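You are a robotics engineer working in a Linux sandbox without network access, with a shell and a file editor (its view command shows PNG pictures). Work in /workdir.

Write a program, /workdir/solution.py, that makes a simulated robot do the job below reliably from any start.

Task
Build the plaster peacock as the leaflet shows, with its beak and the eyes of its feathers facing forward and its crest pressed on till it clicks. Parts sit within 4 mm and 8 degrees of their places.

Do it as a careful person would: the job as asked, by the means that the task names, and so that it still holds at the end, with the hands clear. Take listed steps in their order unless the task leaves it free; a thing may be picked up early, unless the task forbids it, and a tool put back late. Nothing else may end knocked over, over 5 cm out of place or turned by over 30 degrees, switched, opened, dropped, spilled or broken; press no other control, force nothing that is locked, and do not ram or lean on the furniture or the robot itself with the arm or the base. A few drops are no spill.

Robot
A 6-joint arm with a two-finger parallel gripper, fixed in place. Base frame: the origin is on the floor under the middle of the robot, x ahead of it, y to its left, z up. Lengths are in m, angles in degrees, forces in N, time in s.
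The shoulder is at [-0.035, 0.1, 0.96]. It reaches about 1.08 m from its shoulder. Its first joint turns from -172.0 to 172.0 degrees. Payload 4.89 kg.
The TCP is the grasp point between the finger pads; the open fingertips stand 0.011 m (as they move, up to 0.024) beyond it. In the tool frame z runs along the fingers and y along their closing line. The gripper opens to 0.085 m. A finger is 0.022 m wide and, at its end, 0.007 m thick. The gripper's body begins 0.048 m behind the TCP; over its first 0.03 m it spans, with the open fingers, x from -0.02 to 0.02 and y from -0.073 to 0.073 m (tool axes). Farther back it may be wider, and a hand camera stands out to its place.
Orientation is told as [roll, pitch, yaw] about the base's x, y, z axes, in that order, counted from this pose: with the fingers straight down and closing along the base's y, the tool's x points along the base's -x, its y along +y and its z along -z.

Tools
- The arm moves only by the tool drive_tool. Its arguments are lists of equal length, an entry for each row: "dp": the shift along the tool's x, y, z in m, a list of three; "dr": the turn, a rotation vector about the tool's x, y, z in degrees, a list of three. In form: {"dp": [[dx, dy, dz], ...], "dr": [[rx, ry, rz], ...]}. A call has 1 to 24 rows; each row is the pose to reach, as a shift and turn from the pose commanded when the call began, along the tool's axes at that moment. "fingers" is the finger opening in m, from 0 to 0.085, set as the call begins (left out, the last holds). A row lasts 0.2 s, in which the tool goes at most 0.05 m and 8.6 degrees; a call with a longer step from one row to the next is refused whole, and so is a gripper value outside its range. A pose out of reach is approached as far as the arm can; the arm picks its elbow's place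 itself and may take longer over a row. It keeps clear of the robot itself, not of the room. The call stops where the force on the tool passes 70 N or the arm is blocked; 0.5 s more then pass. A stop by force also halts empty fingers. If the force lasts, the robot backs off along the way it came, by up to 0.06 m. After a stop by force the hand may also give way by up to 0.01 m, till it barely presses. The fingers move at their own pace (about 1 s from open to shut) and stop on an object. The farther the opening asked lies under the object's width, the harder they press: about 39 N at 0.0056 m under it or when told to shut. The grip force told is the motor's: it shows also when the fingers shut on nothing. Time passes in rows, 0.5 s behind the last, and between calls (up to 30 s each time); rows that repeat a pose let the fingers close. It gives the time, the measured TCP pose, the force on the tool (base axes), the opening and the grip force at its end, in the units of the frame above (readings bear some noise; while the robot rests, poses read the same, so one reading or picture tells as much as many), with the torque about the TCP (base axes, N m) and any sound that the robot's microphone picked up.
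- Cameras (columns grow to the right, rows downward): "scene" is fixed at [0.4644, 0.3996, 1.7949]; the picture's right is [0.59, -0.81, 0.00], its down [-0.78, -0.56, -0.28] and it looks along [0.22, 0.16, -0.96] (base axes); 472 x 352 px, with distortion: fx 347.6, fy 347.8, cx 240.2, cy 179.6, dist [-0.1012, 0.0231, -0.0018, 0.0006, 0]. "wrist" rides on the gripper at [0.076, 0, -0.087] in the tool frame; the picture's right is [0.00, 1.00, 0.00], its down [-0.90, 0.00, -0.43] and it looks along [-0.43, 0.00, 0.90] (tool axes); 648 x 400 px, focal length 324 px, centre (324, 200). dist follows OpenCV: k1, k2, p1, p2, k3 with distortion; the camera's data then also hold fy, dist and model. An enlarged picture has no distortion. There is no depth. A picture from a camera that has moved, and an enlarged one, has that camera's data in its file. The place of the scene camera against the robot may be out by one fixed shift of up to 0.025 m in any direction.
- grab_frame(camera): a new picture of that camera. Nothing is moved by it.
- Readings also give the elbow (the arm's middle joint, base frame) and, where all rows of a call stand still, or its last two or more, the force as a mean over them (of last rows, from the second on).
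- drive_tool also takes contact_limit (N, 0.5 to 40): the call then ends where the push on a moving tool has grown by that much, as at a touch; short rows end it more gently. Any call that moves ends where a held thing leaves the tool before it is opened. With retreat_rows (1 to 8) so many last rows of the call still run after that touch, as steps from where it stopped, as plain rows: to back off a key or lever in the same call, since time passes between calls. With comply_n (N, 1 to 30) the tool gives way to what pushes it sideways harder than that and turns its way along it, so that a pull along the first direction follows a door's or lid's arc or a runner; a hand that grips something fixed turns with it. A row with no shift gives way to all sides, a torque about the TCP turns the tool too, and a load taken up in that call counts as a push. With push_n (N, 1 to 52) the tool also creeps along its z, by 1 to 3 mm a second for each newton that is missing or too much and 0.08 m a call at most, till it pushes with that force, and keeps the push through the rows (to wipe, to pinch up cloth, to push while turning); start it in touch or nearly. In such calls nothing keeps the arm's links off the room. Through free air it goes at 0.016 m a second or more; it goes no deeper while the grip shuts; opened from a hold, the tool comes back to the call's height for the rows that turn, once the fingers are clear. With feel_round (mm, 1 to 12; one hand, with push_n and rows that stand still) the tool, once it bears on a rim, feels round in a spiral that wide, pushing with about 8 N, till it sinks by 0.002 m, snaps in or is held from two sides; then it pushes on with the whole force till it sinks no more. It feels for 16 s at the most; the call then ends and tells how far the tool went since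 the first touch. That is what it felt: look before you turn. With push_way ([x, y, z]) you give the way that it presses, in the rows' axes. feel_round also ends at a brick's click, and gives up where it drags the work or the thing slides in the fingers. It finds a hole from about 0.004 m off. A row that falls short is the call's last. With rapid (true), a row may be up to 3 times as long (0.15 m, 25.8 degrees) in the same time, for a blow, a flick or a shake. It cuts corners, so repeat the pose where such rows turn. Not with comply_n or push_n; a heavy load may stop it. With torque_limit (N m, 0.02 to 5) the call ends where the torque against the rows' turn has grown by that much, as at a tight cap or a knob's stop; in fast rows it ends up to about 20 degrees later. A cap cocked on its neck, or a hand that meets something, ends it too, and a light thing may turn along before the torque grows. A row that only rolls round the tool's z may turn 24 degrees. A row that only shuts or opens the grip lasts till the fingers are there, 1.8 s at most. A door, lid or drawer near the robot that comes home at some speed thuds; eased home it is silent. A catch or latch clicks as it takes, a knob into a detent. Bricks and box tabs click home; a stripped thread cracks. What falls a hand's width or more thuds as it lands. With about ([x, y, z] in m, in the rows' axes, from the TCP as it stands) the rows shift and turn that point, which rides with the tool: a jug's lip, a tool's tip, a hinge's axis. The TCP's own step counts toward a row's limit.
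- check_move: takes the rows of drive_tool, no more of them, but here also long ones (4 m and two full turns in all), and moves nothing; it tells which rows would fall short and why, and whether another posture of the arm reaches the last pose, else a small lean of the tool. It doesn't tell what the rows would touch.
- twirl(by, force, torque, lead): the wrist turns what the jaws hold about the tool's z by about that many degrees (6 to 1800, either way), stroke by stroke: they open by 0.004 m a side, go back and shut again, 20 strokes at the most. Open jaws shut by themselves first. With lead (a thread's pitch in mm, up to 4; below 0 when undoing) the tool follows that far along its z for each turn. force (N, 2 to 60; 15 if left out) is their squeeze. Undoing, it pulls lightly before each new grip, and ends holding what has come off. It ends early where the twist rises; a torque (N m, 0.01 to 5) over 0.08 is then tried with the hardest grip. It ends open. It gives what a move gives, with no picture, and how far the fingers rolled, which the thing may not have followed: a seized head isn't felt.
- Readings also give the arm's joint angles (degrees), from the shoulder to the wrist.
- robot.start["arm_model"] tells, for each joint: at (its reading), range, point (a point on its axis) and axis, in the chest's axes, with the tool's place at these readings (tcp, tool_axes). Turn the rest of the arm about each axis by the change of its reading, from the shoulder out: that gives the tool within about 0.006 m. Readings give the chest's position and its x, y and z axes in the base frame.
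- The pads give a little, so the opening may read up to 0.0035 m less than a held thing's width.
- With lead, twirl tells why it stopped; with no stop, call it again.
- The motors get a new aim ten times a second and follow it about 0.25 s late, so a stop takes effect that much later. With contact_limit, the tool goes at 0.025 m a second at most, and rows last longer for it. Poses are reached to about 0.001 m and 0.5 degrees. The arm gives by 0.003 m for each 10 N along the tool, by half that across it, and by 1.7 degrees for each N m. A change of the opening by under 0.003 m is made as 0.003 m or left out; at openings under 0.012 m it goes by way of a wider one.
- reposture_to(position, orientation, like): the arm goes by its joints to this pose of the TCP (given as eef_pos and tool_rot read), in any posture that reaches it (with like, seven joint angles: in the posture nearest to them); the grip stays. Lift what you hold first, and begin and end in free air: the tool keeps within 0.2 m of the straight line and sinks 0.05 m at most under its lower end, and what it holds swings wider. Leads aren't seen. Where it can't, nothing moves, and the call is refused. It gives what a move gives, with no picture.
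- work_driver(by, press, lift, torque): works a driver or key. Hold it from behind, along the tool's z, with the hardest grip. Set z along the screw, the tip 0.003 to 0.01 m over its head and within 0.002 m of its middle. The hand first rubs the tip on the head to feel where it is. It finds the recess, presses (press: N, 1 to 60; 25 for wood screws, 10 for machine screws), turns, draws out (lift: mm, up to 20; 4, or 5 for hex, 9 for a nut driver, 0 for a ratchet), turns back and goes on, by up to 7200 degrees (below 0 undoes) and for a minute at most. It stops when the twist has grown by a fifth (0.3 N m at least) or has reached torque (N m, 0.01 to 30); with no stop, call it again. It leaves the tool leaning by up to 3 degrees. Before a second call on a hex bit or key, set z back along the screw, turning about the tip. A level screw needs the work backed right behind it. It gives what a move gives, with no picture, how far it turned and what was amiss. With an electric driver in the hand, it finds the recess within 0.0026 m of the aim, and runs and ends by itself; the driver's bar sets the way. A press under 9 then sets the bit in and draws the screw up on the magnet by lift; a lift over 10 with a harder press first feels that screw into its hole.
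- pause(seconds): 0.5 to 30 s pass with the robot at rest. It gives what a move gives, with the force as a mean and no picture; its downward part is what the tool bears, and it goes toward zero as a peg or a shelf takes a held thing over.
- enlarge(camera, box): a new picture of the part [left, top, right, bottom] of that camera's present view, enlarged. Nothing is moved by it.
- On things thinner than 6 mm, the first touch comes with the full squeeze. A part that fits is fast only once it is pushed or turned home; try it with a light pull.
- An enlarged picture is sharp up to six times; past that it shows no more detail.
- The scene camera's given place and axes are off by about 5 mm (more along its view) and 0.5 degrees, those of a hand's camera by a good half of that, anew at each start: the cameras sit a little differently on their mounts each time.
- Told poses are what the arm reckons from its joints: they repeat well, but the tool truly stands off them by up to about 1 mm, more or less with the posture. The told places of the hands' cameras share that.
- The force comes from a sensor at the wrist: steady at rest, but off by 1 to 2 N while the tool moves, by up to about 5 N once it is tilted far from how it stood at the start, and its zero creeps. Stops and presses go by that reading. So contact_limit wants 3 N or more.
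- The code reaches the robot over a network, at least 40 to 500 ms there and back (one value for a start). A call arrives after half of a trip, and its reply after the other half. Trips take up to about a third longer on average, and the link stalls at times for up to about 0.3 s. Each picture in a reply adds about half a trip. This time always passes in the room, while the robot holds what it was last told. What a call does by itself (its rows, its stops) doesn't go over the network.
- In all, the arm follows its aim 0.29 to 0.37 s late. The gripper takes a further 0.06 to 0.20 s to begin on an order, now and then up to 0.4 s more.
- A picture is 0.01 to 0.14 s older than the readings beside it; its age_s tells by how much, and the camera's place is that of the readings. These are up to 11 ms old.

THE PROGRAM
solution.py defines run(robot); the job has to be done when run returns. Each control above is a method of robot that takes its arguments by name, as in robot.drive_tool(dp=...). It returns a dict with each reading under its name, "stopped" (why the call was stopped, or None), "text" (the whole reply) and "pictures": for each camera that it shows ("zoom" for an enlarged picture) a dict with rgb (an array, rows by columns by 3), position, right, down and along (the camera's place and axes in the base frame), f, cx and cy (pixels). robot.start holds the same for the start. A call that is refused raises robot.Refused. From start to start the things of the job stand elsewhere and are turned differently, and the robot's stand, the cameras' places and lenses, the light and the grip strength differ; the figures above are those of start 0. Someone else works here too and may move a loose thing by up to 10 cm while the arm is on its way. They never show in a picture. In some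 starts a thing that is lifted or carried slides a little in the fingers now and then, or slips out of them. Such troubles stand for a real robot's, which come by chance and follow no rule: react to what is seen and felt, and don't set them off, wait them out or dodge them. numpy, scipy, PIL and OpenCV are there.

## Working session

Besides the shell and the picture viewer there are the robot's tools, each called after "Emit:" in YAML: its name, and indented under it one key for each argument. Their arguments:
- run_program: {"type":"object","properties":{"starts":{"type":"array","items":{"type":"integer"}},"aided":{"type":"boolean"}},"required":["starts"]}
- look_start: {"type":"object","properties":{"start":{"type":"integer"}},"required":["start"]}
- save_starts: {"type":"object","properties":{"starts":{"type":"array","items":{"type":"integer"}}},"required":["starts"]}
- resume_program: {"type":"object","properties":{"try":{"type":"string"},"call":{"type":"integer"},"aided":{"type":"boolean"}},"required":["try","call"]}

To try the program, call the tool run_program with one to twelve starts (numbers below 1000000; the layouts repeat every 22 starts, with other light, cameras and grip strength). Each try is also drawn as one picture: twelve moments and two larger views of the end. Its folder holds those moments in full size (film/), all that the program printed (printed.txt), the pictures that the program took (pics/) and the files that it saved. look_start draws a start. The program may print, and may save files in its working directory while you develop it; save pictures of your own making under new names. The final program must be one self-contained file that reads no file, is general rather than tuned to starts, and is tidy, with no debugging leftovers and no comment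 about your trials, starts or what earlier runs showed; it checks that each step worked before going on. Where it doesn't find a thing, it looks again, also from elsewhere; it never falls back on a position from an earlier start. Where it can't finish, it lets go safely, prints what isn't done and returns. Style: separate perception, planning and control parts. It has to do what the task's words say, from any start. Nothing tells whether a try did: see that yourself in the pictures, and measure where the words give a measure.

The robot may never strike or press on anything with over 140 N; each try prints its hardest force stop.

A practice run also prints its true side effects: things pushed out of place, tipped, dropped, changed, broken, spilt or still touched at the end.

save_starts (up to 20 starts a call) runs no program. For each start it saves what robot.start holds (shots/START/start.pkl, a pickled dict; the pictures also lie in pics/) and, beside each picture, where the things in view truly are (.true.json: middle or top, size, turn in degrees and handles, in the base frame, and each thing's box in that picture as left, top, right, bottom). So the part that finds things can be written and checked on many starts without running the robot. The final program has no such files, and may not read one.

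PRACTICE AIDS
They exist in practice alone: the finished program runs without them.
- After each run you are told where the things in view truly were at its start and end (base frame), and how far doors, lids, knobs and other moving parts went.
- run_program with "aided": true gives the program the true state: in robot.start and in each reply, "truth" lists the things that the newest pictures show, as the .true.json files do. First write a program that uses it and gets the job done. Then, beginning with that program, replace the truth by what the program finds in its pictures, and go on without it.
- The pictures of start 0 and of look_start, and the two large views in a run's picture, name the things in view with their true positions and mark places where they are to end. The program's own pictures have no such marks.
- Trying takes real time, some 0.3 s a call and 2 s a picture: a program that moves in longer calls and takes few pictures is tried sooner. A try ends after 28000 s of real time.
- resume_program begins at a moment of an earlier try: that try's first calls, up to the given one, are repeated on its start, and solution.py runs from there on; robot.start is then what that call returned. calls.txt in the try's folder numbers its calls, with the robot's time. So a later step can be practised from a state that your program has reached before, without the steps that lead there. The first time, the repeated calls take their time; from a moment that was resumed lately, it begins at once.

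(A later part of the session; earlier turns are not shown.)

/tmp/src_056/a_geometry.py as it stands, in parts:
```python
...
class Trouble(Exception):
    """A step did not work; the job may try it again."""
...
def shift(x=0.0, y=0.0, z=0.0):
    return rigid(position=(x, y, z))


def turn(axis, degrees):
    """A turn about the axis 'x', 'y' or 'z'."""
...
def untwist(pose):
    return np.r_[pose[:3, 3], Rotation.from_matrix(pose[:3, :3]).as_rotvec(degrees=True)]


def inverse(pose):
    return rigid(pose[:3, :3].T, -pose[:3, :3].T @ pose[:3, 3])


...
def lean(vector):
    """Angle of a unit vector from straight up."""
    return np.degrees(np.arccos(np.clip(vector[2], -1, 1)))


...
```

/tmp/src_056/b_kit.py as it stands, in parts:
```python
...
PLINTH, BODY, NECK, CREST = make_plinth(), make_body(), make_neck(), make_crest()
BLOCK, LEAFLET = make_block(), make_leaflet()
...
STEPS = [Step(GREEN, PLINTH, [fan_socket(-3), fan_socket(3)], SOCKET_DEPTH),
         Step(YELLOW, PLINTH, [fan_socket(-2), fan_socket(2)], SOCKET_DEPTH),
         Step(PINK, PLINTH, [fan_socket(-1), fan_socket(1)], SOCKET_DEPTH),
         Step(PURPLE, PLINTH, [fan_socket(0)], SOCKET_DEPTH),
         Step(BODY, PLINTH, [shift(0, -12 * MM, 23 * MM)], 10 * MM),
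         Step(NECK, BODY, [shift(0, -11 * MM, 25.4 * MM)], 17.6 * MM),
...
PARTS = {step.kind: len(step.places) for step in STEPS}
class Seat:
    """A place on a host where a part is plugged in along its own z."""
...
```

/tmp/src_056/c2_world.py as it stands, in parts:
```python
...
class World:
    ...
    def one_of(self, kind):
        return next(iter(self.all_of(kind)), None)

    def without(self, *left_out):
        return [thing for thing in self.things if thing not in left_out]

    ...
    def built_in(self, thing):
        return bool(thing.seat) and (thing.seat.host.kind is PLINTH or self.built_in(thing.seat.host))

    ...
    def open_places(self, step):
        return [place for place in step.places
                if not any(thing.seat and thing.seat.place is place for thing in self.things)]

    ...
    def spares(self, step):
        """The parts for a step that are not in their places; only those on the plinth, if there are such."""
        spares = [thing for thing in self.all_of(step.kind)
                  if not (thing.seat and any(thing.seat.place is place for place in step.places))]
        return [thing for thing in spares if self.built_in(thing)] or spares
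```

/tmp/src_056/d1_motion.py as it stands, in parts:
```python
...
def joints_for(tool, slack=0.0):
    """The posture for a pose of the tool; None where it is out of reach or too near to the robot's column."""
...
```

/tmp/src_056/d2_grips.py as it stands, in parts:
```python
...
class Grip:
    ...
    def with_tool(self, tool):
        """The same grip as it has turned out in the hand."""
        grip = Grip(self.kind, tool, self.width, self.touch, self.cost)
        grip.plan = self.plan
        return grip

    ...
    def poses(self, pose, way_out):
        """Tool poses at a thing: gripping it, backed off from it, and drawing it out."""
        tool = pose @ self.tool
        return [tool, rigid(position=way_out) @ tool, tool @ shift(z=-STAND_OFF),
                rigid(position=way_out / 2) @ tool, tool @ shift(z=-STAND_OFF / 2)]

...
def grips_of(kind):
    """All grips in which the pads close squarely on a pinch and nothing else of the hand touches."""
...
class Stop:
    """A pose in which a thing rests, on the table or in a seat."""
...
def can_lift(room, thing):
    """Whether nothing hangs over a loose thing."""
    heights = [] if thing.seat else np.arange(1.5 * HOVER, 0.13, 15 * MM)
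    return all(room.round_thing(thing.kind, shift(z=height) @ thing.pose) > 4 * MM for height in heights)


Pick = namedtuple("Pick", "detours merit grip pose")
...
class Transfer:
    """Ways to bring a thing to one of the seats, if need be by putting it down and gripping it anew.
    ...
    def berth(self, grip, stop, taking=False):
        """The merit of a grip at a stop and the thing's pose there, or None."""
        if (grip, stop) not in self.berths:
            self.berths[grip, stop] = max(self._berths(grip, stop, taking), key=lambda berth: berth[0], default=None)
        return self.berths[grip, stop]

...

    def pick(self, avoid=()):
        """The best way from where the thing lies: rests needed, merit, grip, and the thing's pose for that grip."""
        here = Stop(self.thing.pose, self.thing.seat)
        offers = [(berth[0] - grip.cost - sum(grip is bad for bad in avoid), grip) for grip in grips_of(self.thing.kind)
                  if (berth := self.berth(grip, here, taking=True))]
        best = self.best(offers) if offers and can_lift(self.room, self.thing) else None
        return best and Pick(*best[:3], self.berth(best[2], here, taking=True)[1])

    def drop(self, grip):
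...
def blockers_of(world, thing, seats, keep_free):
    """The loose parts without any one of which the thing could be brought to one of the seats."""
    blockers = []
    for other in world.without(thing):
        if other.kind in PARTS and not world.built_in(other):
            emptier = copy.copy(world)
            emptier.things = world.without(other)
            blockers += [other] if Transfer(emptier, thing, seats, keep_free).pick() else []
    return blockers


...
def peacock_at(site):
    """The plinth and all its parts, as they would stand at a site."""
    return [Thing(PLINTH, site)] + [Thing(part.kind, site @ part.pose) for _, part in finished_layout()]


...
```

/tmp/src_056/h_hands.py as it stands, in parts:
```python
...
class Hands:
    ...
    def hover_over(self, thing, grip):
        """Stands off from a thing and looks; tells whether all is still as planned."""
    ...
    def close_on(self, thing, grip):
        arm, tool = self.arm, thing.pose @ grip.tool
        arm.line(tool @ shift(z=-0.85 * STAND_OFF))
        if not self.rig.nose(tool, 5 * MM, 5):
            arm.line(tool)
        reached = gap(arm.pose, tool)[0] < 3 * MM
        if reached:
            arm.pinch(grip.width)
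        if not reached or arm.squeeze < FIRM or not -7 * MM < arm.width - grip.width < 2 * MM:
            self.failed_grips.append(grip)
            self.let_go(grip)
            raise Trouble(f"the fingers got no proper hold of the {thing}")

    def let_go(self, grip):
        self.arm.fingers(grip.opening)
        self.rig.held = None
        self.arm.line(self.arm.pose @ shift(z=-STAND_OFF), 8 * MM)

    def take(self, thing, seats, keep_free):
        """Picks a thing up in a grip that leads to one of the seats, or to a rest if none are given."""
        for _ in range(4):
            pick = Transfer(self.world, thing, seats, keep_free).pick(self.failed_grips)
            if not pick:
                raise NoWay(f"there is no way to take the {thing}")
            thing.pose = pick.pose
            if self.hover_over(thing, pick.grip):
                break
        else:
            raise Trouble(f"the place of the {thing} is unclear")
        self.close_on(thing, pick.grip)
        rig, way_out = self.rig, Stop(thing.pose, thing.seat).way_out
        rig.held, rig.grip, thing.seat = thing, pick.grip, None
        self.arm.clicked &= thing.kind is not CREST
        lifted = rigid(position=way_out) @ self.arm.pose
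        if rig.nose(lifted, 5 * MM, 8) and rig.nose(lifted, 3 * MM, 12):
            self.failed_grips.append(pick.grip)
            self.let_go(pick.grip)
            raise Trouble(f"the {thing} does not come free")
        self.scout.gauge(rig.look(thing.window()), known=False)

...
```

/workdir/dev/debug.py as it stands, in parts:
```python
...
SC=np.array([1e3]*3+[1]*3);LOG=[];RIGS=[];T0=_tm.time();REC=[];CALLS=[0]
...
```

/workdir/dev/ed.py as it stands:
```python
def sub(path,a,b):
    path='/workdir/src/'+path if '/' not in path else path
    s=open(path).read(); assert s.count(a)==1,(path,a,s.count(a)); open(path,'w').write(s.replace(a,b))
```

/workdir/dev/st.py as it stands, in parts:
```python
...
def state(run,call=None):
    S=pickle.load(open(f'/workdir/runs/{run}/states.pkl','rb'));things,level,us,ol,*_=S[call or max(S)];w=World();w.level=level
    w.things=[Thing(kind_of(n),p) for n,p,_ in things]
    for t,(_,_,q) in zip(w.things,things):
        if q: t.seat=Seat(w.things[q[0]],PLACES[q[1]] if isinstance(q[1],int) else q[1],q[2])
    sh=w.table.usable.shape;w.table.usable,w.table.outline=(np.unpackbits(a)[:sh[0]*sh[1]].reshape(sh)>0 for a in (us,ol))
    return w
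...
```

```bash
cd /workdir && export OMP_NUM_THREADS=1 && python - <<'E'
exec(open('/workdir/dev/ed.py').read())
sub('d2_grips.py','''    def pick(self, avoid=()):
        """The best way from where the thing lies: rests needed, merit, grip, and the thing's pose for that grip."""
        here = Stop(self.thing.pose, self.thing.seat)
        offers = [(berth[0] - grip.cost - sum(grip is bad for bad in avoid), grip) for grip in grips_of(self.thing.kind)
                  if (berth := self.berth(grip, here, taking=True))]
        best = self.best(offers) if offers and can_lift(self.room, self.thing) else None
        return best and Pick(*best[:3], self.berth(best[2], here, taking=True)[1])
''','''    def starts(self):
        """The thing as it lies; then a feather as the fingers may tip it in a block's wide socket, for more reach."""
        pose, seat = self.thing.pose, self.thing.seat
        yield Stop(pose, seat)
        for angle in (3, -3) if seat and seat.host.kind is BLOCK else ():
            yield Stop(pose @ shift(z=seat.depth / 2) @ turn("x", angle) @ shift(z=-seat.depth / 2), seat)

    def pick(self, avoid=()):
        """The best way from where the thing lies: rests needed, merit, grip, and the thing's pose in that grip."""
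        for here in self.starts():
            offers = [(berth[0] - grip.cost - sum(grip is bad for bad in avoid), grip)
                      for grip in grips_of(self.thing.kind) if (berth := self.berth(grip, here, taking=True))]
            best = self.best(offers) if offers and can_lift(self.room, self.thing) else None
            if best:
                return Pick(*best[:3], self.berth(best[2], here, taking=True)[1])
        return None
''')
sub('d2_grips.py','''    """The loose parts without any one of which the thing could be brought to one of the seats."""
    blockers = []
    for other in world.without(thing):
        if other.kind in PARTS and not world.built_in(other):
            emptier = copy.copy(world)
            emptier.things = world.without(other)
            blockers += [other] if Transfer(emptier, thing, seats, keep_free).pick() else []
    return blockers
''','''    """Parts that can be cleared away, and without one or two of which the thing could be brought to a seat."""
    def helps(gone):
        emptier = copy.copy(world)
        emptier.things = world.without(*gone)
        return Transfer(emptier, thing, seats, keep_free).pick()

    loose = [other for other in world.without(thing) if other.kind in PARTS and not world.built_in(other)]
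    for count in (1, 2) if helps(loose) else ():
        blockers = [other for gone in filter(helps, itertools.combinations(loose, count)) for other in gone
                    if Transfer(world, other, (), keep_free + [thing]).pick()]
        if blockers:
            return blockers
    return []
''')
sub('h_hands.py','''            thing.pose = pick.pose
            if self.hover_over(thing, pick.grip):
                break
        else:
            raise Trouble(f"the place of the {thing} is unclear")
        self.close_on(thing, pick.grip)
''','''            approach = pick.grip.with_tool(inverse(thing.pose) @ pick.pose @ pick.grip.tool)
            if self.hover_over(thing, approach):
                break
        else:
            raise Trouble(f"the place of the {thing} is unclear")
        self.close_on(thing, approach)
        thing.pose = thing.pose @ approach.tool @ inverse(pick.grip.tool)
''')
sub('h_hands.py','''            self.failed_grips.append(grip)
            self.let_go(grip)
            raise Trouble(f"the fingers got''','''            self.failed_grips.append(grip.plan)
            self.let_go(grip)
            raise Trouble(f"the fingers got''')
E
cat src/g_scout.py; grep -n "def on_table" -A28 src/c3_find.py; grep -n "def in_block" -A22 src/c3_find.py; cat dev/res.py
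```

```text
# ============================================================================
# The job: looking for things
# ============================================================================

SURE, FAIR, SEEN = 0.72, 0.62, 0.45


class Scout:
    """Takes the hand's camera round and keeps the world up to date."""

    def __init__(self, rig):
        self.rig, self.world, self.azimuth = rig, rig.world, 0.0

    def first_look(self, scene):
        """Finds the plinth, the table and the leaflet, beginning in the direction that the scene camera watches."""
        world = self.world
        world.level = SHOULDER[2] - 0.22
        middle = Picture(scene, told_camera(scene)).on_level(np.array(scene["rgb"].shape[1::-1]) / 2, world.level)
        plinth, pictures = self.search_plinth(heading(middle - SHOULDER))
        world.things, world.level = [plinth], plinth.pose[2, 3]
        self.azimuth = heading(plinth.middle - SHOULDER)
        leaflet = find_leaflet(world, pictures, map_table(world, pictures))
        if not leaflet:
            pictures += self.overview(self.azimuth + 8)
            leaflet = find_leaflet(world, pictures, map_table(world, pictures))
        world.things += [leaflet] if leaflet else []
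        pictures = self.fan_pictures(5, 0.05)
        self.rig.arm.correction = calibrate(plinth, pictures, world.things)
        world.level = plinth.pose[2, 3]
        if len(pictures) < 3 or any(Match(*Edges(plinth, picture, world.things, MM).counts(plinth.pose)).share < SEEN
                                    for picture in pictures):
            world.things = []
            raise Trouble("the pictures of the plinth do not agree")

    def overview(self, azimuth):
        pictures = [self.rig.look() for _ in self.rig.views(overviews(azimuth, self.world.level))]
        if not pictures:
            self.rig.rise()
        return pictures

    def search_plinth(self, azimuth):
        for offset in (0, 10, 45, -45, 90, -90):
            pictures = self.overview(azimuth + offset)
            plinth = find_plinth(pictures)
            if plinth:
                return plinth, pictures
        raise Trouble("the plinth is not to be seen")

    def fan_pictures(self, count, size):
        fan = moved(self.world.one_of(PLINTH).pose, PLINTH.painted_centre)
        return self.rig.looks(calibration_views(fan), fan + box_corners([-size] * 3, [size] * 3), count)

    def refit(self, thing, pictures, reaches, spread):
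        """Corrects the pose of something loose, if the pictures show it near there."""
        trial = Thing(thing.kind, thing.pose)
        if self.world.stands(thing):
            trial.pose = standing(*thing.pose[:2, 3], self.world.level + thing.kind.foot, heading(thing.pose[:, 0]))
        match = on_table(trial, pictures, self.world.without(thing), np.array(reaches) * MM, spread * MM)
        if match.share > SEEN:
            self.world.put(thing, trial.pose)
        return match

    def locate_plinth(self):
        plinth = self.world.one_of(PLINTH)

        def share():
            pictures = self.fan_pictures(2, 0.08)
            return self.refit(plinth, pictures, (20, 12, 8, 5, 3, 1.5, 1), 15).share if pictures else 0.0

        if share() < 0.55:
            found = self.search_plinth(self.azimuth)[0]
            self.world.put(plinth, standing(*found.pose[:2, 3], self.world.level, heading(found.pose[:, 0])))
            if share() < SEEN:
                raise Trouble("the plinth's place is unclear")

    def missing(self):
        """The kinds of which parts are still to be found, the easiest to tell first."""
        kinds = (PINK, PURPLE, YELLOW, GREEN, BODY, NECK, CREST)
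        return [kind for kind in kinds if len(self.world.all_of(kind)) < PARTS[kind]]

    def survey(self):
        """Finds all loose parts anew, and the drying blocks under the feathers."""
        world, rig, pictures, puzzles, visited = self.world, self.rig, [], [], []
        poses = [*overviews(self.azimuth, world.level)][::-1] + [*close_views(self.azimuth, world.level)]
        for _ in rig.views(poses):
            pictures.append(rig.look())
            if len(pictures) == 1:
                world.things = [thing for thing in world.things if thing.kind not in PARTS or thing is rig.held
                                or world.built_in(thing)]
            for kind in self.missing():
                for point in sightings(pictures[-1], kind, world)[:4]:
                    thing = kind in self.missing() and self.examine(kind, point)
                    world.things += [thing] if thing else []
                    puzzles += [] if thing else [(kind, point, pictures[-1])]
            while len(pictures) >= 3 and puzzles:
                kind, point, picture = puzzles.pop(0)
                unsolved = any(math.dist(point, other) < 0.01 for other in sightings(picture, kind, world))
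                visits = sum(other is kind and math.dist(point, there) < 0.06 for other, there in visited)
                if kind in self.missing() and unsolved and visits < 2:
                    visited.append((kind, point))
                    world.things += filter(None, [self.go_round(kind, point, len(visited))])
            if len(pictures) >= 3 and not self.missing():
                break
        for block in world.all_of(BLOCK):
            if self.refit(block, pictures[:3], (8, 4, 3), 8).share < 0.55:
                world.things.remove(block)
        seat_in_blocks(world, pictures, rig.held)
        map_table(world, pictures)

    def examine(self, kind, point):
        """The thing of this kind that a closer picture shows round a point, resting by itself; or None."""
        world = self.world
        closer = self.rig.look(point + box_corners([-kind.radius] * 3, [kind.radius] * 3))
        thing, score = recognise(kind, closer, point, world.level, world.things)
        bearers = world.all_of(PLINTH) + ([] if block_seat(world, thing) else world.all_of(BLOCK))
        return thing if score > SURE and Room(bearers, world.level).round_thing(kind, thing.pose) > 4 * MM else None

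    def go_round(self, kind, point, turn_number):
        """The thing of this kind that pictures from several sides show near a point, however it lies; or None."""
        window = point + box_corners([-kind.radius - 0.02] * 3, [kind.radius + 0.03] * 3)
        pictures = self.rig.looks(side_views(point, 25 * (turn_number % 2)), window, 3)
        if len(pictures) < 2:
            return None
        thing, score = recognise_fallen(kind, pictures, point, self.world.things)
        return thing if score > FAIR else None

    def glance(self, picture):
        """Looks for small parts that have been moved near the hand; tells whether there are any."""
        world, changed = self.world, False
        for thing in world.without(self.rig.held):
            if thing.kind in (BODY, NECK, CREST) and not thing.seat:
                for point in sightings(picture, thing.kind, world)[:2]:
                    found = (np.linalg.norm((point - self.rig.arm.pose[:3, 3])[:2]) < 0.2
                             and self.examine(thing.kind, point))
                    if found and np.linalg.norm(found.middle - thing.middle) > 4 * MM:
                        print(f"The {thing} has been moved.")
                        thing.pose, changed = found.pose, True
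                        break
        return changed

    def confirm(self, thing, picture):
        """Corrects the pose of a thing from a near picture, which has to show it about there."""
        if thing.seat:
            trial, others = copy.copy(thing), self.world.without(thing)
            if thing.seat.host.kind is BLOCK:
                match = in_block(trial, [picture], others)
            else:
                match = fit_seated(trial, [picture], others, [thing.pose, thing.home()])
            self.world.put(thing, trial.pose if match.share > SEEN else thing.pose)
        elif thing.kind in PARTS:
            point, match = thing.middle, self.refit(thing, [picture], (6, 3, 1.5, 1, 0.6), 5)
            if match.share < SURE:
                found, score = recognise(thing.kind, picture, point, self.world.level, self.world.without(thing))
                if score > SURE and not block_seat(self.world, found):
                    return self.world.put(thing, found.pose)
        else:
            match = self.refit(thing, [picture], (4, 2, 1, 0.6), 1)
        if match.share < SEEN and match.expected > 30:
            raise Trouble(f"the {thing} is not where it was")

    def gauge(self, picture, known=True, firm=False):
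        """Finds how the held thing sits between the pads."""
        rig = self.rig
        match = fit_held(rig.held, rig.arm.pose @ rig.grip.touch, picture, self.world.things, known, firm)
        if match.share < 0.33:
            rig.track()
            raise Unclear(f"the {rig.held} is hard to make out in the fingers")
        rig.adopt(rig.held.pose)

    def review(self, feather):
        """Finds how a feather has come to lean in a block."""
        world = self.world
        for _ in self.rig.views(face_views(feather, feather.middle)):
            picture = self.rig.look(feather.window(25 * MM))
            found, score = recognise(feather.kind, picture, feather.middle, world.level, world.without(feather))
            if score > SURE and gap(found.pose, feather.pose)[1] < 25:
                feather.pose = found.pose
                return
        raise Trouble(f"the {feather} is not to be seen in the block")

    def inspect(self, parts):
        """Looks built-in parts over. Those that are gone are forgotten; those that sit badly count as not done."""
        plinth = self.world.one_of(PLINTH)
        window = np.vstack([thing.window() for thing in parts] + [moved(plinth.pose, PLINTH.pieces[0].points)])
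        pictures = self.rig.looks(face_views(plinth, moved(plinth.pose, (0, 0.02, 0.11))), window, 2)
        if not pictures or self.refit(plinth, pictures, (4, 2, 1, 1), 3).share < SEEN:
            raise Trouble("the plinth is not where it was")
        for thing in parts:
            if thing in self.world.things:
                self.judge(thing, pictures)

    def judge(self, thing, pictures):
        world, seat, tried = self.world, thing.seat, []
        yaws = {"feather": (0, 180), "body": (0, 180), "neck": (0, 90, 180, 270), "crest": (0,)}[thing.kind.name]
        for yaw in yaws:
            thing.seat = Seat(seat.host, seat.place @ turn("z", yaw), seat.depth) if yaw else seat
            guesses = [thing.home() @ shift(z=height) for height in np.linspace(0, seat.depth, 5)]
            match = fit_seated(thing, pictures, world.things, guesses)
            tried.append((match.evidence - 15 * bool(yaw), match, thing.seat, thing.pose))
        _, match, thing.seat, thing.pose = max(tried, key=lambda result: result[0])
        off = inverse(thing.home()) @ thing.pose
        allowed = 5.5 * MM if thing.kind is CREST and not self.rig.arm.clicked else 3.5 * MM
        if match.share < SEEN:
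            print(f"The {thing} is no longer in its seat.")
            world.things = world.without(thing, *world.riders(thing))
        elif thing.seat is not seat or np.linalg.norm(off[:3, 3]) > allowed or lean(off[:3, 2]) > 7:
            print(f"The {thing} does not sit right.")
            thing.seat = Seat(seat.host, thing.seat.place.copy(), seat.depth)
160:def on_table(thing, pictures, others, reaches=(6 * MM, 3 * MM, 1.5 * MM, 1 * MM), spread=8 * MM):
161-    """Fits a thing that rests on something level."""
162-    upright = thing.kind.turned and abs(thing.pose[2, 2]) > 0.9
163-    spreads = (spread, spread, 0.4 * MM, 0.3, 0.3, 0.01 if upright else min(8, 70 * spread / thing.kind.radius))
164-    return fit(thing, pictures, others, spreads, reaches, rigid(position=thing.middle))
165-
166-
167-def in_block(feather, pictures, others):
168-    """Fits a feather in a drying block, whose sockets are wide enough for it to lean."""
169-    spread = (0.7 * MM, 0.7 * MM, 0.4 * MM, 3, 3, 3)
170-    return fit(feather, pictures, others, spread, pivot=feather.pose @ shift(z=BLOCK_DEPTH / 2))
171-
172-
173-def in_space(thing, pictures, others):
174-    """Fits a thing that may lie in any way."""
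175-    spread = (5 * MM, 5 * MM, 5 * MM, 10, 10, 0.01 if thing.kind.turned else 15)
176-    return fit(thing, pictures, others, spread, np.array([6, 3, 1.5, 1]) * MM, thing.pose @ shift(*thing.kind.centre))
177-
178-
179-def resting_poses(patch, point, level):
180-    """Guesses at a thing that rests at a level and shows round a point."""
181-    kind, picture = patch.kind, patch.picture
182-    for rest in kind.rests:
183-        for yaw in range(0, 15 if kind.turned and abs(rest[2, 2]) > 0.9 else 360, 15):
184-            pose = standing(0, 0, level, yaw) @ rest
185-            centre = moved(pose, kind.painted_centre)
186-            yield patch.centred(rigid(position=picture.on_level(picture.project(point), centre[2]) - centre) @ pose)
187-
188-
167:def in_block(feather, pictures, others):
168-    """Fits a feather in a drying block, whose sockets are wide enough for it to lean."""
169-    spread = (0.7 * MM, 0.7 * MM, 0.4 * MM, 3, 3, 3)
170-    return fit(feather, pictures, others, spread, pivot=feather.pose @ shift(z=BLOCK_DEPTH / 2))
171-
172-
173-def in_space(thing, pictures, others):
174-    """Fits a thing that may lie in any way."""
175-    spread = (5 * MM, 5 * MM, 5 * MM, 10, 10, 0.01 if thing.kind.turned else 15)
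176-    return fit(thing, pictures, others, spread, np.array([6, 3, 1.5, 1]) * MM, thing.pose @ shift(*thing.kind.centre))
177-
178-
179-def resting_poses(patch, point, level):
180-    """Guesses at a thing that rests at a level and shows round a point."""
181-    kind, picture = patch.kind, patch.picture
182-    for rest in kind.rests:
183-        for yaw in range(0, 15 if kind.turned and abs(rest[2, 2]) > 0.9 else 360, 15):
184-            pose = standing(0, 0, level, yaw) @ rest
185-            centre = moved(pose, kind.painted_centre)
186-            yield patch.centred(rigid(position=picture.on_level(picture.project(point), centre[2]) - centre) @ pose)
187-
188-
189-def leaning_poses(patch, point, others):
# python dev/res.py RUN CALL [extra files]: builds a solution that goes on from the saved state
import sys,pickle,zlib,base64,os
S=pickle.load(open(f'/workdir/runs/{sys.argv[1]}/states.pkl','rb'))
if len(sys.argv)<3: print(list(S));sys.exit()
c=int(sys.argv[2]);b=base64.b64encode(zlib.compress(pickle.dumps(S[c]))).decode()
open('/tmp/res.py','w').write(f'''
import zlib,base64
_S=_pk.loads(zlib.decompress(base64.b64decode("{b}")));CALLS[0]={c}
_K=dict(plinth=PLINTH,body=BODY,neck=NECK,crest=CREST,block=BLOCK,leaflet=LEAFLET,green=GREEN,yellow=YELLOW,pink=PINK,purple=PURPLE)
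@wrap(Job,'__init__')
def _(old,s,robot):
    class R:
        start=dict(robot.start);Refused=robot.Refused
        def __getattr__(_,n): return getattr(robot,n)
    R.start['pictures']=dict(scene=None,wrist=dict(right=[1,0,0],down=[0,1,0],along=[0,0,1],position=[0,0,0]))
    old(s,R());w=s.world
    things,w.level,us,ol,s.rig.arm.correction,s.rig.arm.mount,s.scout.azimuth,s.site_ready=_S
    w.things=[Thing(_K[n.split()[0]],p) for n,p,_ in things]
    for t,(_,_,q) in zip(w.things,things):
        if q: t.seat=Seat(w.things[q[0]],PLACES[q[1]] if isinstance(q[1],int) else q[1],q[2])
    sh=w.table.usable.shape;w.table.usable,w.table.outline=(np.unpackbits(a)[:sh[0]*sh[1]].reshape(sh)>0 for a in (us,ol))
_first=[1]
@wrap(Job,'take_stock')
def _(old,s):
    if not(_first and _first.pop()): old(s)
''')
os.system('python /workdir/dev/mk.py /workdir/dev/debug.py /tmp/res.py '+' '.join(sys.argv[3:]))
```

```bash
cd /workdir && export OMP_NUM_THREADS=1 && python - <<'E'
exec(open('/workdir/dev/ed.py').read())
sub('d2_grips.py','''            yield Stop(pose @ shift(z=seat.depth / 2) @ turn("x", angle) @ shift(z=-seat.depth / 2), seat)
''','''            tipped = pose @ shift(z=seat.depth / 2) @ turn("x", angle) @ shift(z=-seat.depth / 2)
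            if lean(tipped[:3, 2]) < 4.5:
                yield Stop(tipped, seat)
''')
E
cat > dev/t49.py <<'E'
exec(open('/workdir/dev/st.py').read())
w=state('058_start454')
kf=peacock_at(w.one_of(PLINTH).pose)
for step in STEPS[1:4]:
  seats=[Seat(w.one_of(PLINTH),p,step.depth) for p in w.open_places(step)]
  for t in w.spares(step):
    t0=time.time();p=Transfer(w,t,seats,kf).pick()
    print(t,p and (p.detours,p.merit,p.grip.cost,untwist(inverse(t.pose)@p.pose)*SC,[joints_for(q)[2].round() for q in p.grip.poses(p.pose,p.pose[:3,2]*.045)]),time.time()-t0)
E
python dev/t49.py; python dev/res.py 058_start454; python dev/res.py 058_start454 163; grep -n "TAKE\|TROUBLE" runs/058_start454/debug.txt | head; sed -n 158,168p runs/058_start454/calls.txt
```

```text
yellow feather (1, np.float64(5.547228715662611), 0.0, array([ 0.  ,  0.52,  0.01,  3.  , -0.  , -0.  ]), [np.float64(30.0), np.float64(27.0), np.float64(26.0), np.float64(29.0), np.float64(28.0)]) 1.7119262218475342
pink feather (0, np.float64(5.473881578892826), 0.11851851851851851, array([0., 0., 0., 0., 0., 0.]), [np.float64(34.0), np.float64(30.0), np.float64(32.0), np.float64(32.0), np.float64(33.0)]) 1.0309100151062012
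pink feather (0, np.float64(5.52638268536921), 0.0, array([ 0.  ,  0.52,  0.01,  3.  , -0.  , -0.  ]), [np.float64(32.0), np.float64(28.0), np.float64(27.0), np.float64(30.0), np.float64(30.0)]) 0.5106868743896484
purple feather (0, np.float64(5.496415214094586), 0.029629629629629627, array([ 0.  ,  0.52,  0.01,  3.  , -0.  , -0.  ]), [np.float64(30.0), np.float64(27.0), np.float64(26.0), np.float64(28.0), np.float64(28.0)]) 3.652280807495117
[34, 51, 80, 105, 133, 163, 187, 212, 237, 262, 286, 311]
8: 139 c51 TAKE green feather 2 [288.5 845.  810.2]
24: 202 c80 TAKE green feather 1 [237.6 876.7 810.1]
40: 255 c105 TAKE green feather 1 [294.9 845.3 810.5]
57: 320 c133 TAKE yellow feather 2 [344.3 816.3 810.1]
74: 382 c163 TROUBLE there is no way to bring the yellow feather to its place as it lies
84: 430 c187 TROUBLE there is no way to bring the yellow feather to its place as it lies
95: 478 c212 TROUBLE there is no way to bring the yellow feather to its place as it lies
105: 527 c237 TROUBLE there is no way to bring the yellow feather to its place as it lies
115: 576 c262 TROUBLE there is no way to bring the yellow feather to its place as it lies
125: 622 c286 TROUBLE there is no way to bring the yellow feather to its place as it lies
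158 296.9 s drive_tool
159 302.0 s drive_tool
160 303.1 s drive_tool
161 303.2 s enlarge
162 306.4 s drive_tool
163 306.5 s enlarge
164 310.1 s drive_tool
165 310.2 s enlarge
166 313.6 s drive_tool
167 313.7 s enlarge
168 317.6 s drive_tool
```

Emit:
resume_program:
  try: "058_start454"
  call: 163
  aided: true

```text
start 454: the program ran to its end; ended at 1082 s after 388 calls; force stops 0; side effects: none; picture: runs/059_start454/film.png
truly, at the start (base frame, m): peacock plinth middle [0.531, 0.759, 0.788], turned -43.0 degrees; peacock body middle [0.39, 0.695, 0.761], turned 78.0 degrees; peacock neck middle [0.718, 0.476, 0.784], turned -110.0 degrees; green tail feather middle [0.292, 0.847, 0.81], turned -30.0 degrees; yellow tail feather middle [0.78, 0.547, 0.81], turned -49.0 degrees; pink tail feather middle [0.188, 0.907, 0.81], turned -30.0 degrees; purple tail feather middle [0.82, 0.502, 0.81], turned -49.0 degrees; pink tail feather middle [0.74, 0.592, 0.81], turned -49.0 degrees; yellow tail feather middle [0.344, 0.818, 0.81], turned -30.0 degrees; green tail feather middle [0.24, 0.877, 0.81], turned -30.0 degrees; peacock crest middle [0.652, 0.683, 0.749], turned -8.0 degrees
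truly, at the end (base frame, m): peacock plinth middle [0.535, 0.61, 0.788], turned -53.0 degrees; peacock body middle [0.526, 0.603, 0.784], turned -53.0 degrees; peacock neck middle [0.513, 0.593, 0.832], turned -53.0 degrees; green tail feather middle [0.621, 0.566, 0.821], turned -53.0 degrees; yellow tail feather middle [0.529, 0.687, 0.848], turned -53.0 degrees; pink tail feather middle [0.547, 0.664, 0.866], turned -53.0 degrees; purple tail feather middle [0.569, 0.636, 0.872], turned -52.0 degrees; pink tail feather middle [0.59, 0.606, 0.866], turned -53.0 degrees; yellow tail feather middle [0.608, 0.583, 0.848], turned -53.0 degrees; green tail feather middle [0.516, 0.704, 0.821], turned -53.0 degrees; peacock crest middle [0.518, 0.596, 0.879], turned 30.0 degrees
Trouble: the place of the pink feather is unclear.
The peacock is built.
```

```bash
cd /workdir && head -90 runs/059_start454/debug.txt | cut -c1-190
```

```text
 235 c163 TAKE yellow feather 1 [781.4 549.3 810.6]
 242 c167     #[0] on_table block 0.91/99 [ 0.6 -2.8  0.   0.1  0.   0. ]  TRUE [ 0.2 -0.2 -0.2] tilt 0/0.1
 243 c168     #[2] in_block yellow feather 0.87/39 [ 0.  -0.8  0.  -0.4 -0.   0.6]  TRUE [-0.   0.9 -0.1] tilt 0/0.3
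 248 c172   close_on yellow feather cost 0.00 tool [  0.   -4.7  93.9   0.   -4.7 179.9] w 8.0/8.7 sq 29
 251 c174     #[3] fit_held yellow feather 0.93/80 [ 1.6 -0.7  0.1  0.1 -0.8  0.1]  TRUE [0.3 1.  0.6] tilt 3/3.1
 251 c174 PUT yellow feather 1
 262 c179     #[5] fit_held yellow feather 0.94/79 [-0.2 -0.1 -0.  -0.1  0.1  0.1]  TRUE [-0.6  0.3  0.8] tilt 1/0.4
 262 c179     #[4] on_table block 1.00/114 [ 0.1  0.2  0.  -0.  -0.   0. ]  TRUE [ 0.4  0.6 -0.2] tilt 0/0.0
 264 c180     nose 4 False off [ 0.5 -0.  27.   0.1 -0.2  0.2] F [-0.5 -0.7 -0.3] sq 28
 265 c181     #[6] fit_held yellow feather 0.91/81 [ 0.4 -0.1  0.  -0.  -0.2  0.1]  TRUE [0.1 0.5 0.9] tilt 0/0.4
 266 c181     #[6] on_table block 0.97/58 [ 0.  -0.1 -0.  -0.   0.   0. ]  TRUE [ 0.4  0.6 -0.1] tilt 0/0.0
 267 c182     nose 4 False off [-0.1  0.1 22.7  0.3  0.1 -0.2] F [-0.1 -0.2 -0.2] sq 29
 273 c184     nose 5 True off [ 0.2 -0.1 -0.8 -0.  -0.   0.1] F [-0.3 -0.3  0.7] sq 28
 275 c185     nose 7 False off [ 0.3 -0.  -0.9 -0.  -0.   0.1] F [-0.5 -1.2  5.9] sq 28
 277 c187     SHORT line 8 [-0.5  0.2  3.3  0.   0.   0. ] [61.6 58.8 37.5 96.3 89.1 91.4]
 283 c190   review yellow feather [-2.4  3.2  0.5 -0.6  0.5  1.3]  TRUE [ 0.8 -0.8 -0.6] tilt 2/0.8
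 283 c190 TAKE yellow feather 1 [343.7 820.1 810.6]
 288 c193     #[8] on_table block 0.90/115 [ 0.3  0.9 -0.  -0.   0.1  0.1]  TRUE [-0.4  0.6 -0.1] tilt 0/0.1
 289 c194     #[9] in_block yellow feather 1.00/83 [-0.1 -3.1  0.  -1.2 -0.  -1.7]  TRUE [ 0.5 -0.1 -0.5] tilt 2/2.0
 293 c198   close_on yellow feather cost 0.37 tool [  6.   -0.3 104.4  -0.   30.    0. ] w 8.0/8.7 sq 28
 297 c200     #[10] fit_held yellow feather 0.97/80 [ 0.5  0.5 -0.   0.3 -0.3  0.1]  TRUE [ 0.6 -0.1 -0.1] tilt 2/1.8
 297 c200 PUT yellow feather 1
 305 c205     #[12] fit_held yellow feather 0.96/79 [ 0.   0.3  0.   0.1 -0.   0.1]  TRUE [ 0.5 -0.6  0.1] tilt 41/40.4
 305 c205     #[11] on_table plinth 0.97/142 [ 0.1  1.3 -0.1 -0.1 -0.1 -0.1]  TRUE [-1.1 -1.3 -0. ] tilt 0/0.1
 307 c206     nose 4 False off [ 0.3  1.  30.9  0.  -0.2 -0.2] F [ 1.3 -0.5  0.5] sq 29
 308 c207     #[13] fit_held yellow feather 0.97/79 [ 0.1 -0.  -0.  -0.  -0.   0. ]  TRUE [-0.1 -0.8 -0.7] tilt 41/40.3
 308 c207     #[13] on_table plinth 0.98/96 [ 0.1  0.1 -0.1 -0.1 -0.   0.2]  TRUE [-1.2 -1.3 -0.1] tilt 0/0.1
 309 c208     nose 4 False off [-0.5 -0.6 26.7  0.1  0.1  0.1] F [ 0.5 -0.8  0.5] sq 29
 315 c210     nose 5 True off [-0.3 -0.2  1.1  0.2  0.1  0. ] F [ 0.7 -0.5  0.6] sq 29
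 317 c211     nose 7 True off [-0.3 -0.6  1.  -0.   0.2 -0.1] F [ 0.9 -0.5  0.8] sq 29
 326 c218     #[14, 15] on_table plinth 0.93/261 [-0.5 -1.1 -0.2 -0.2 -0.2  0. ]  TRUE [-0.6 -0.3  0.1] tilt 0/0.3
 326 c218     #[14, 15] fit_seated yellow feather 0.96/409 [ 0.1  0.1  0.9  0.4 -2.9  0.4]  TRUE [0.8 0.3 0. ] tilt 43/43.0
 327 c218 TAKE pink feather 2 [187.7 905.4 810.2]
 333 c222     #[16] on_table block 0.98/129 [ 0.3  1.5  0.  -0.   0.  -0.2]  TRUE [-0.7 -0.9 -0.1] tilt 0/0.0
 334 c223     #[17] in_block pink feather 1.00/75 [-0.  -0.3 -0.   0.1  0.  -0.4]  TRUE [-0.8  0.3 -0.2] tilt 0/0.1
 338 c227   close_on pink feather cost 0.22 tool [  4.1  -0.3 105.3  -0.   20.    0. ] w 8.0/8.7 sq 29
 342 c229     #[18] fit_held pink feather 0.97/75 [-1.4  0.6  0.1  0.1  0.7 -0.3]  TRUE [-0.1 -0.6 -0. ] tilt 0/0.9
 342 c229 PUT pink feather 2
 350 c233     #[20] fit_held pink feather 0.92/76 [ 0.  -0.1 -0.  -0.  -0.  -0.2]  TRUE [ 0.  -0.1  0.5] tilt 21/19.8
 350 c233     #[19] on_table plinth 0.97/177 [ 0.2  0.6 -0.  -0.1  0.1  0.1]  TRUE [-1.1 -0.9 -0.1] tilt 0/0.1
 352 c234     nose 4 False off [ 0.9 -0.2 30.8 -0.1 -0.3 -0.1] F [-0.1 -0.3  0.6] sq 29
 352 c235     #[21] fit_held pink feather 0.95/75 [-0.1  0.   0.  -0.   0.1 -0.2]  TRUE [ 0.8 -0.3  0.5] tilt 21/20.2
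 353 c235     #[21] on_table plinth 0.99/100 [ 0.1  0.2 -0.  -0.1  0.1  0.1]  TRUE [-1.1 -1.  -0.1] tilt 0/0.1
 354 c236     nose 4 False off [-0.7 -0.2 26.3 -0.1  0.2  0.1] F [ 0.4 -0.3  0.3] sq 28
 361 c238     nose 5 True off [-1.1  0.2 -0.2  0.1  0.3 -0.2] F [-1.6 -0.7  0.8] sq 29
 363 c239     nose 7 False off [-0.8  0.1 -0.1  0.1  0.6 -0.2] F [-2.6 -1.3  5.2] sq 29
 366 c241     SHORT line 8 [ 0.7 -0.7  3.   0.1  1.   0. ] [ 45.1  50.   44.1  93.9  90.9 -83.1]
 372 c246     #[22, 23] on_table plinth 0.95/253 [-0.2 -0.9 -0.1 -0.2 -0.1 -0.1]  TRUE [-0.8 -0.3 -0.1] tilt 0/0.2
 372 c246     #[22, 23] fit_seated pink feather 0.91/401 [ 0.3  0.5  0.9  0.4 -3.   0.8]  TRUE [0.4 0.1 0.2] tilt 23/23.1
 373 c246 TAKE pink feather 1 [739.7 591.4 810.2]
 380 c250     #[24] on_table block 0.94/157 [ 0.2  0.9  0.1 -0.  -0.  -0.1]  TRUE [ 0.1 -1.1 -0.2] tilt 0/0.0
 380 c251     #[25] in_block pink feather 0.70/15 [-0.1  0.3  0.   0.6 -3.8 -7.6]  TRUE [ 3.8  0.2 -0.3] tilt 0/3.9
 385 c255     #[26] on_table block 0.93/123 [ 0.3 -0.7  0.1  0.  -0.   0. ]  TRUE [-0.3 -0.3 -0.2] tilt 0/0.0
 386 c256     #[28] in_block pink feather 0.53/45 [-0.   0.  -0.  -0.4  0.   5.6]  TRUE [ 3.4  0.2 -0.3] tilt 0/3.8
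 392 c261     #[29] on_table block 0.95/149 [ 0.7  0.2  0.  -0.  -0.   0.1]  TRUE [-0.9 -0.5 -0.2] tilt 0/0.0
 393 c262     #[32] in_block pink feather 0.96/170 [-0.1 -0.7  0.5 -0.4  3.7  2.1]  TRUE [-1.   0.3 -0.6] tilt 0/0.3
 399 c265     #[33] on_table block 0.90/155 [-0.6  0.7  0.1 -0.  -0.  -0.1]  TRUE [-0.3 -1.2 -0.2] tilt 0/0.0
 399 c266     #[34] in_block pink feather 0.65/14 [-0.3  0.2  0.   0.7 -3.2 -9.1]  TRUE [ 3.4  0.2 -0.7] tilt 0/3.3
 399 c266 TROUBLE the place of the pink feather is unclear
 399 c266 STOCK
 410 c273     #[35, 36] on_table plinth 0.95/334 [ 0.   0.2 -0.1 -0.1 -0.1  0. ]  TRUE [-0.9 -0.4 -0. ] tilt 0/0.1
 416 c277     #[37, 38] on_table plinth 0.94/285 [ 0.  -0.3 -0.  -0.1 -0.2 -0.1]  TRUE [-0.8 -0.1 -0.1] tilt 0/0.2
 416 c277     #[37, 38] fit_seated pink feather 0.91/401 [ 0.3  0.5  0.8  0.4 -2.9  0.7]  TRUE [0.4 0.4 0.1] tilt 23/23.1
 417 c277     #[37, 38] fit_seated yellow feather 0.97/411 [-0.8 -0.5  0.8 -0.5  3.1 -0.7]  TRUE [ 0.3 -0.4 -0.2] tilt 43/42.9
 417 c277     #[37, 38] fit_seated yellow feather 0.98/389 [ 0.3 -0.4  0.9  0.1 -2.9  0.8]  TRUE [ 0.4  0.8 -0.1] tilt 43/43.1
 417 c277     #[37, 38] fit_seated green feather 0.99/368 [ 0.  -0.1  1.   0.3 -2.8  0.7]  TRUE [ 0.5  0.8 -0.1] tilt 63/63.1
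 417 c277     #[37, 38] fit_seated green feather 0.99/369 [-0.8 -0.3  0.8 -0.3  3.3 -0.9]  TRUE [ 0.4 -0.4 -0.4] tilt 63/63.0
 437 c290     #[39, 43, 45] on_table block 0.90/336 [-1.4 -5.3 -0.3 -0.   0.   0.2] 
 437 c290     #[39, 43, 45] on_table block 0.90/193 [-1.4  2.1  0.2  0.  -0.1 -0. ] 
 437 c290   missing [] blocks 2 corr [ 2.2  0.2 -4.   0.2  0.2 -0.2]
 444 c290 TAKE pink feather 1 [741.5 594.3 810.2]
 455 c294     #[48] on_table block 0.95/153 [ 1.2 -1.5  0.1  0.   0.   0.2]  TRUE [-0.2 -1.9 -0.3] tilt 0/0.0
 456 c295     #[49] in_block pink feather 0.70/14 [0.  0.1 0.  0.6 2.2 5.7]  TRUE [-3.1 -0.3 -0.3] tilt 0/2.3
 462 c299     #[50] on_table block 0.91/116 [ 0.  -1.2  0.1  0.  -0.1  0.1]  TRUE [-0.2 -0.6 -0.2] tilt 0/0.1
 463 c300     #[52] in_block pink feather 0.84/45 [ 0.   0.4 -0.  -0.3 -0.  -6.1]  TRUE [-2.9 -0.  -0.2] tilt 0/2.1
 468 c303     #[53] on_table block 0.94/155 [-0.2  0.4  0.1 -0.  -0.  -0.2]  TRUE [-0.  -1.1 -0.2] tilt 0/0.0
 468 c304     #[54] in_block pink feather 0.35/16 [-0.  -0.   0.   0.3 -0.3  6.4]  TRUE [-2.5 -0.  -0.2] tilt 0/1.9
 473 c308   close_on pink feather cost 2.03 tool [  0.   -3.5 112.7   7.9  -7.9  89.8] w 40.8/40.8 sq 18
 477 c310     #[55] fit_held pink feather 0.83/77 [-2.1 -0.8  1.6 -0.4  1.1  0.6]  TRUE [ 0.4 -0.2 -2. ] tilt 3/3.0
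 477 c310 PUT pink feather 1
 498 c318     #[58] fit_held pink feather 0.92/76 [ 1.8  7.6 -2.3  3.9 -1.   0.2]  TRUE [ 0.4 -0.  -2.9] tilt 4/4.1
 499 c318     #[56] on_table block 0.93/161 [ 1.   4.4  0.2 -0.1 -0.   0.1]  TRUE [-0.3 -0.  -0.3] tilt 0/0.1
 501 c319     nose 4 False off [-0.6  0.1 27.1 -0.   0.1 -0.2] F [ 0.2 -0.7 -0.7] sq 17
 501 c320     #[59] fit_held pink feather 0.92/76 [ 0.  -0.1 -0.1 -0.  -0.  -0. ]  TRUE [ 0.7 -0.5 -2.3] tilt 0/0.2
 501 c320     #[59] on_table block 0.94/63 [-0.6  0.3  0.4  0.   0.2 -0.2]  TRUE [ 0.3 -0.3 -0.5] tilt 0/0.2
 503 c321     nose 4 False off [ 0.2  0.5 23.  -0.2 -0.1 -0.1] F [ 0.2 -0.6 -0.8] sq 18
 508 c322     nose 5 True off [-0.7  0.7  2.1  0.3  0.  -0.1] F [-0.  -0.6  0.1] sq 17
 509 c323     nose 7 True off [-0.7  0.8  2.1  0.3  0.  -0.1] F [-0.3 -0.4  0.3] sq 17
 520 c329   review pink feather [-0.6  1.2 -0.2 -0.  -0.2  0.7]  TRUE [ 0.9 -1.  -0.5] tilt 0/0.0
 520 c329 TAKE pink feather 1 [239.7 878.3 810.5]
```

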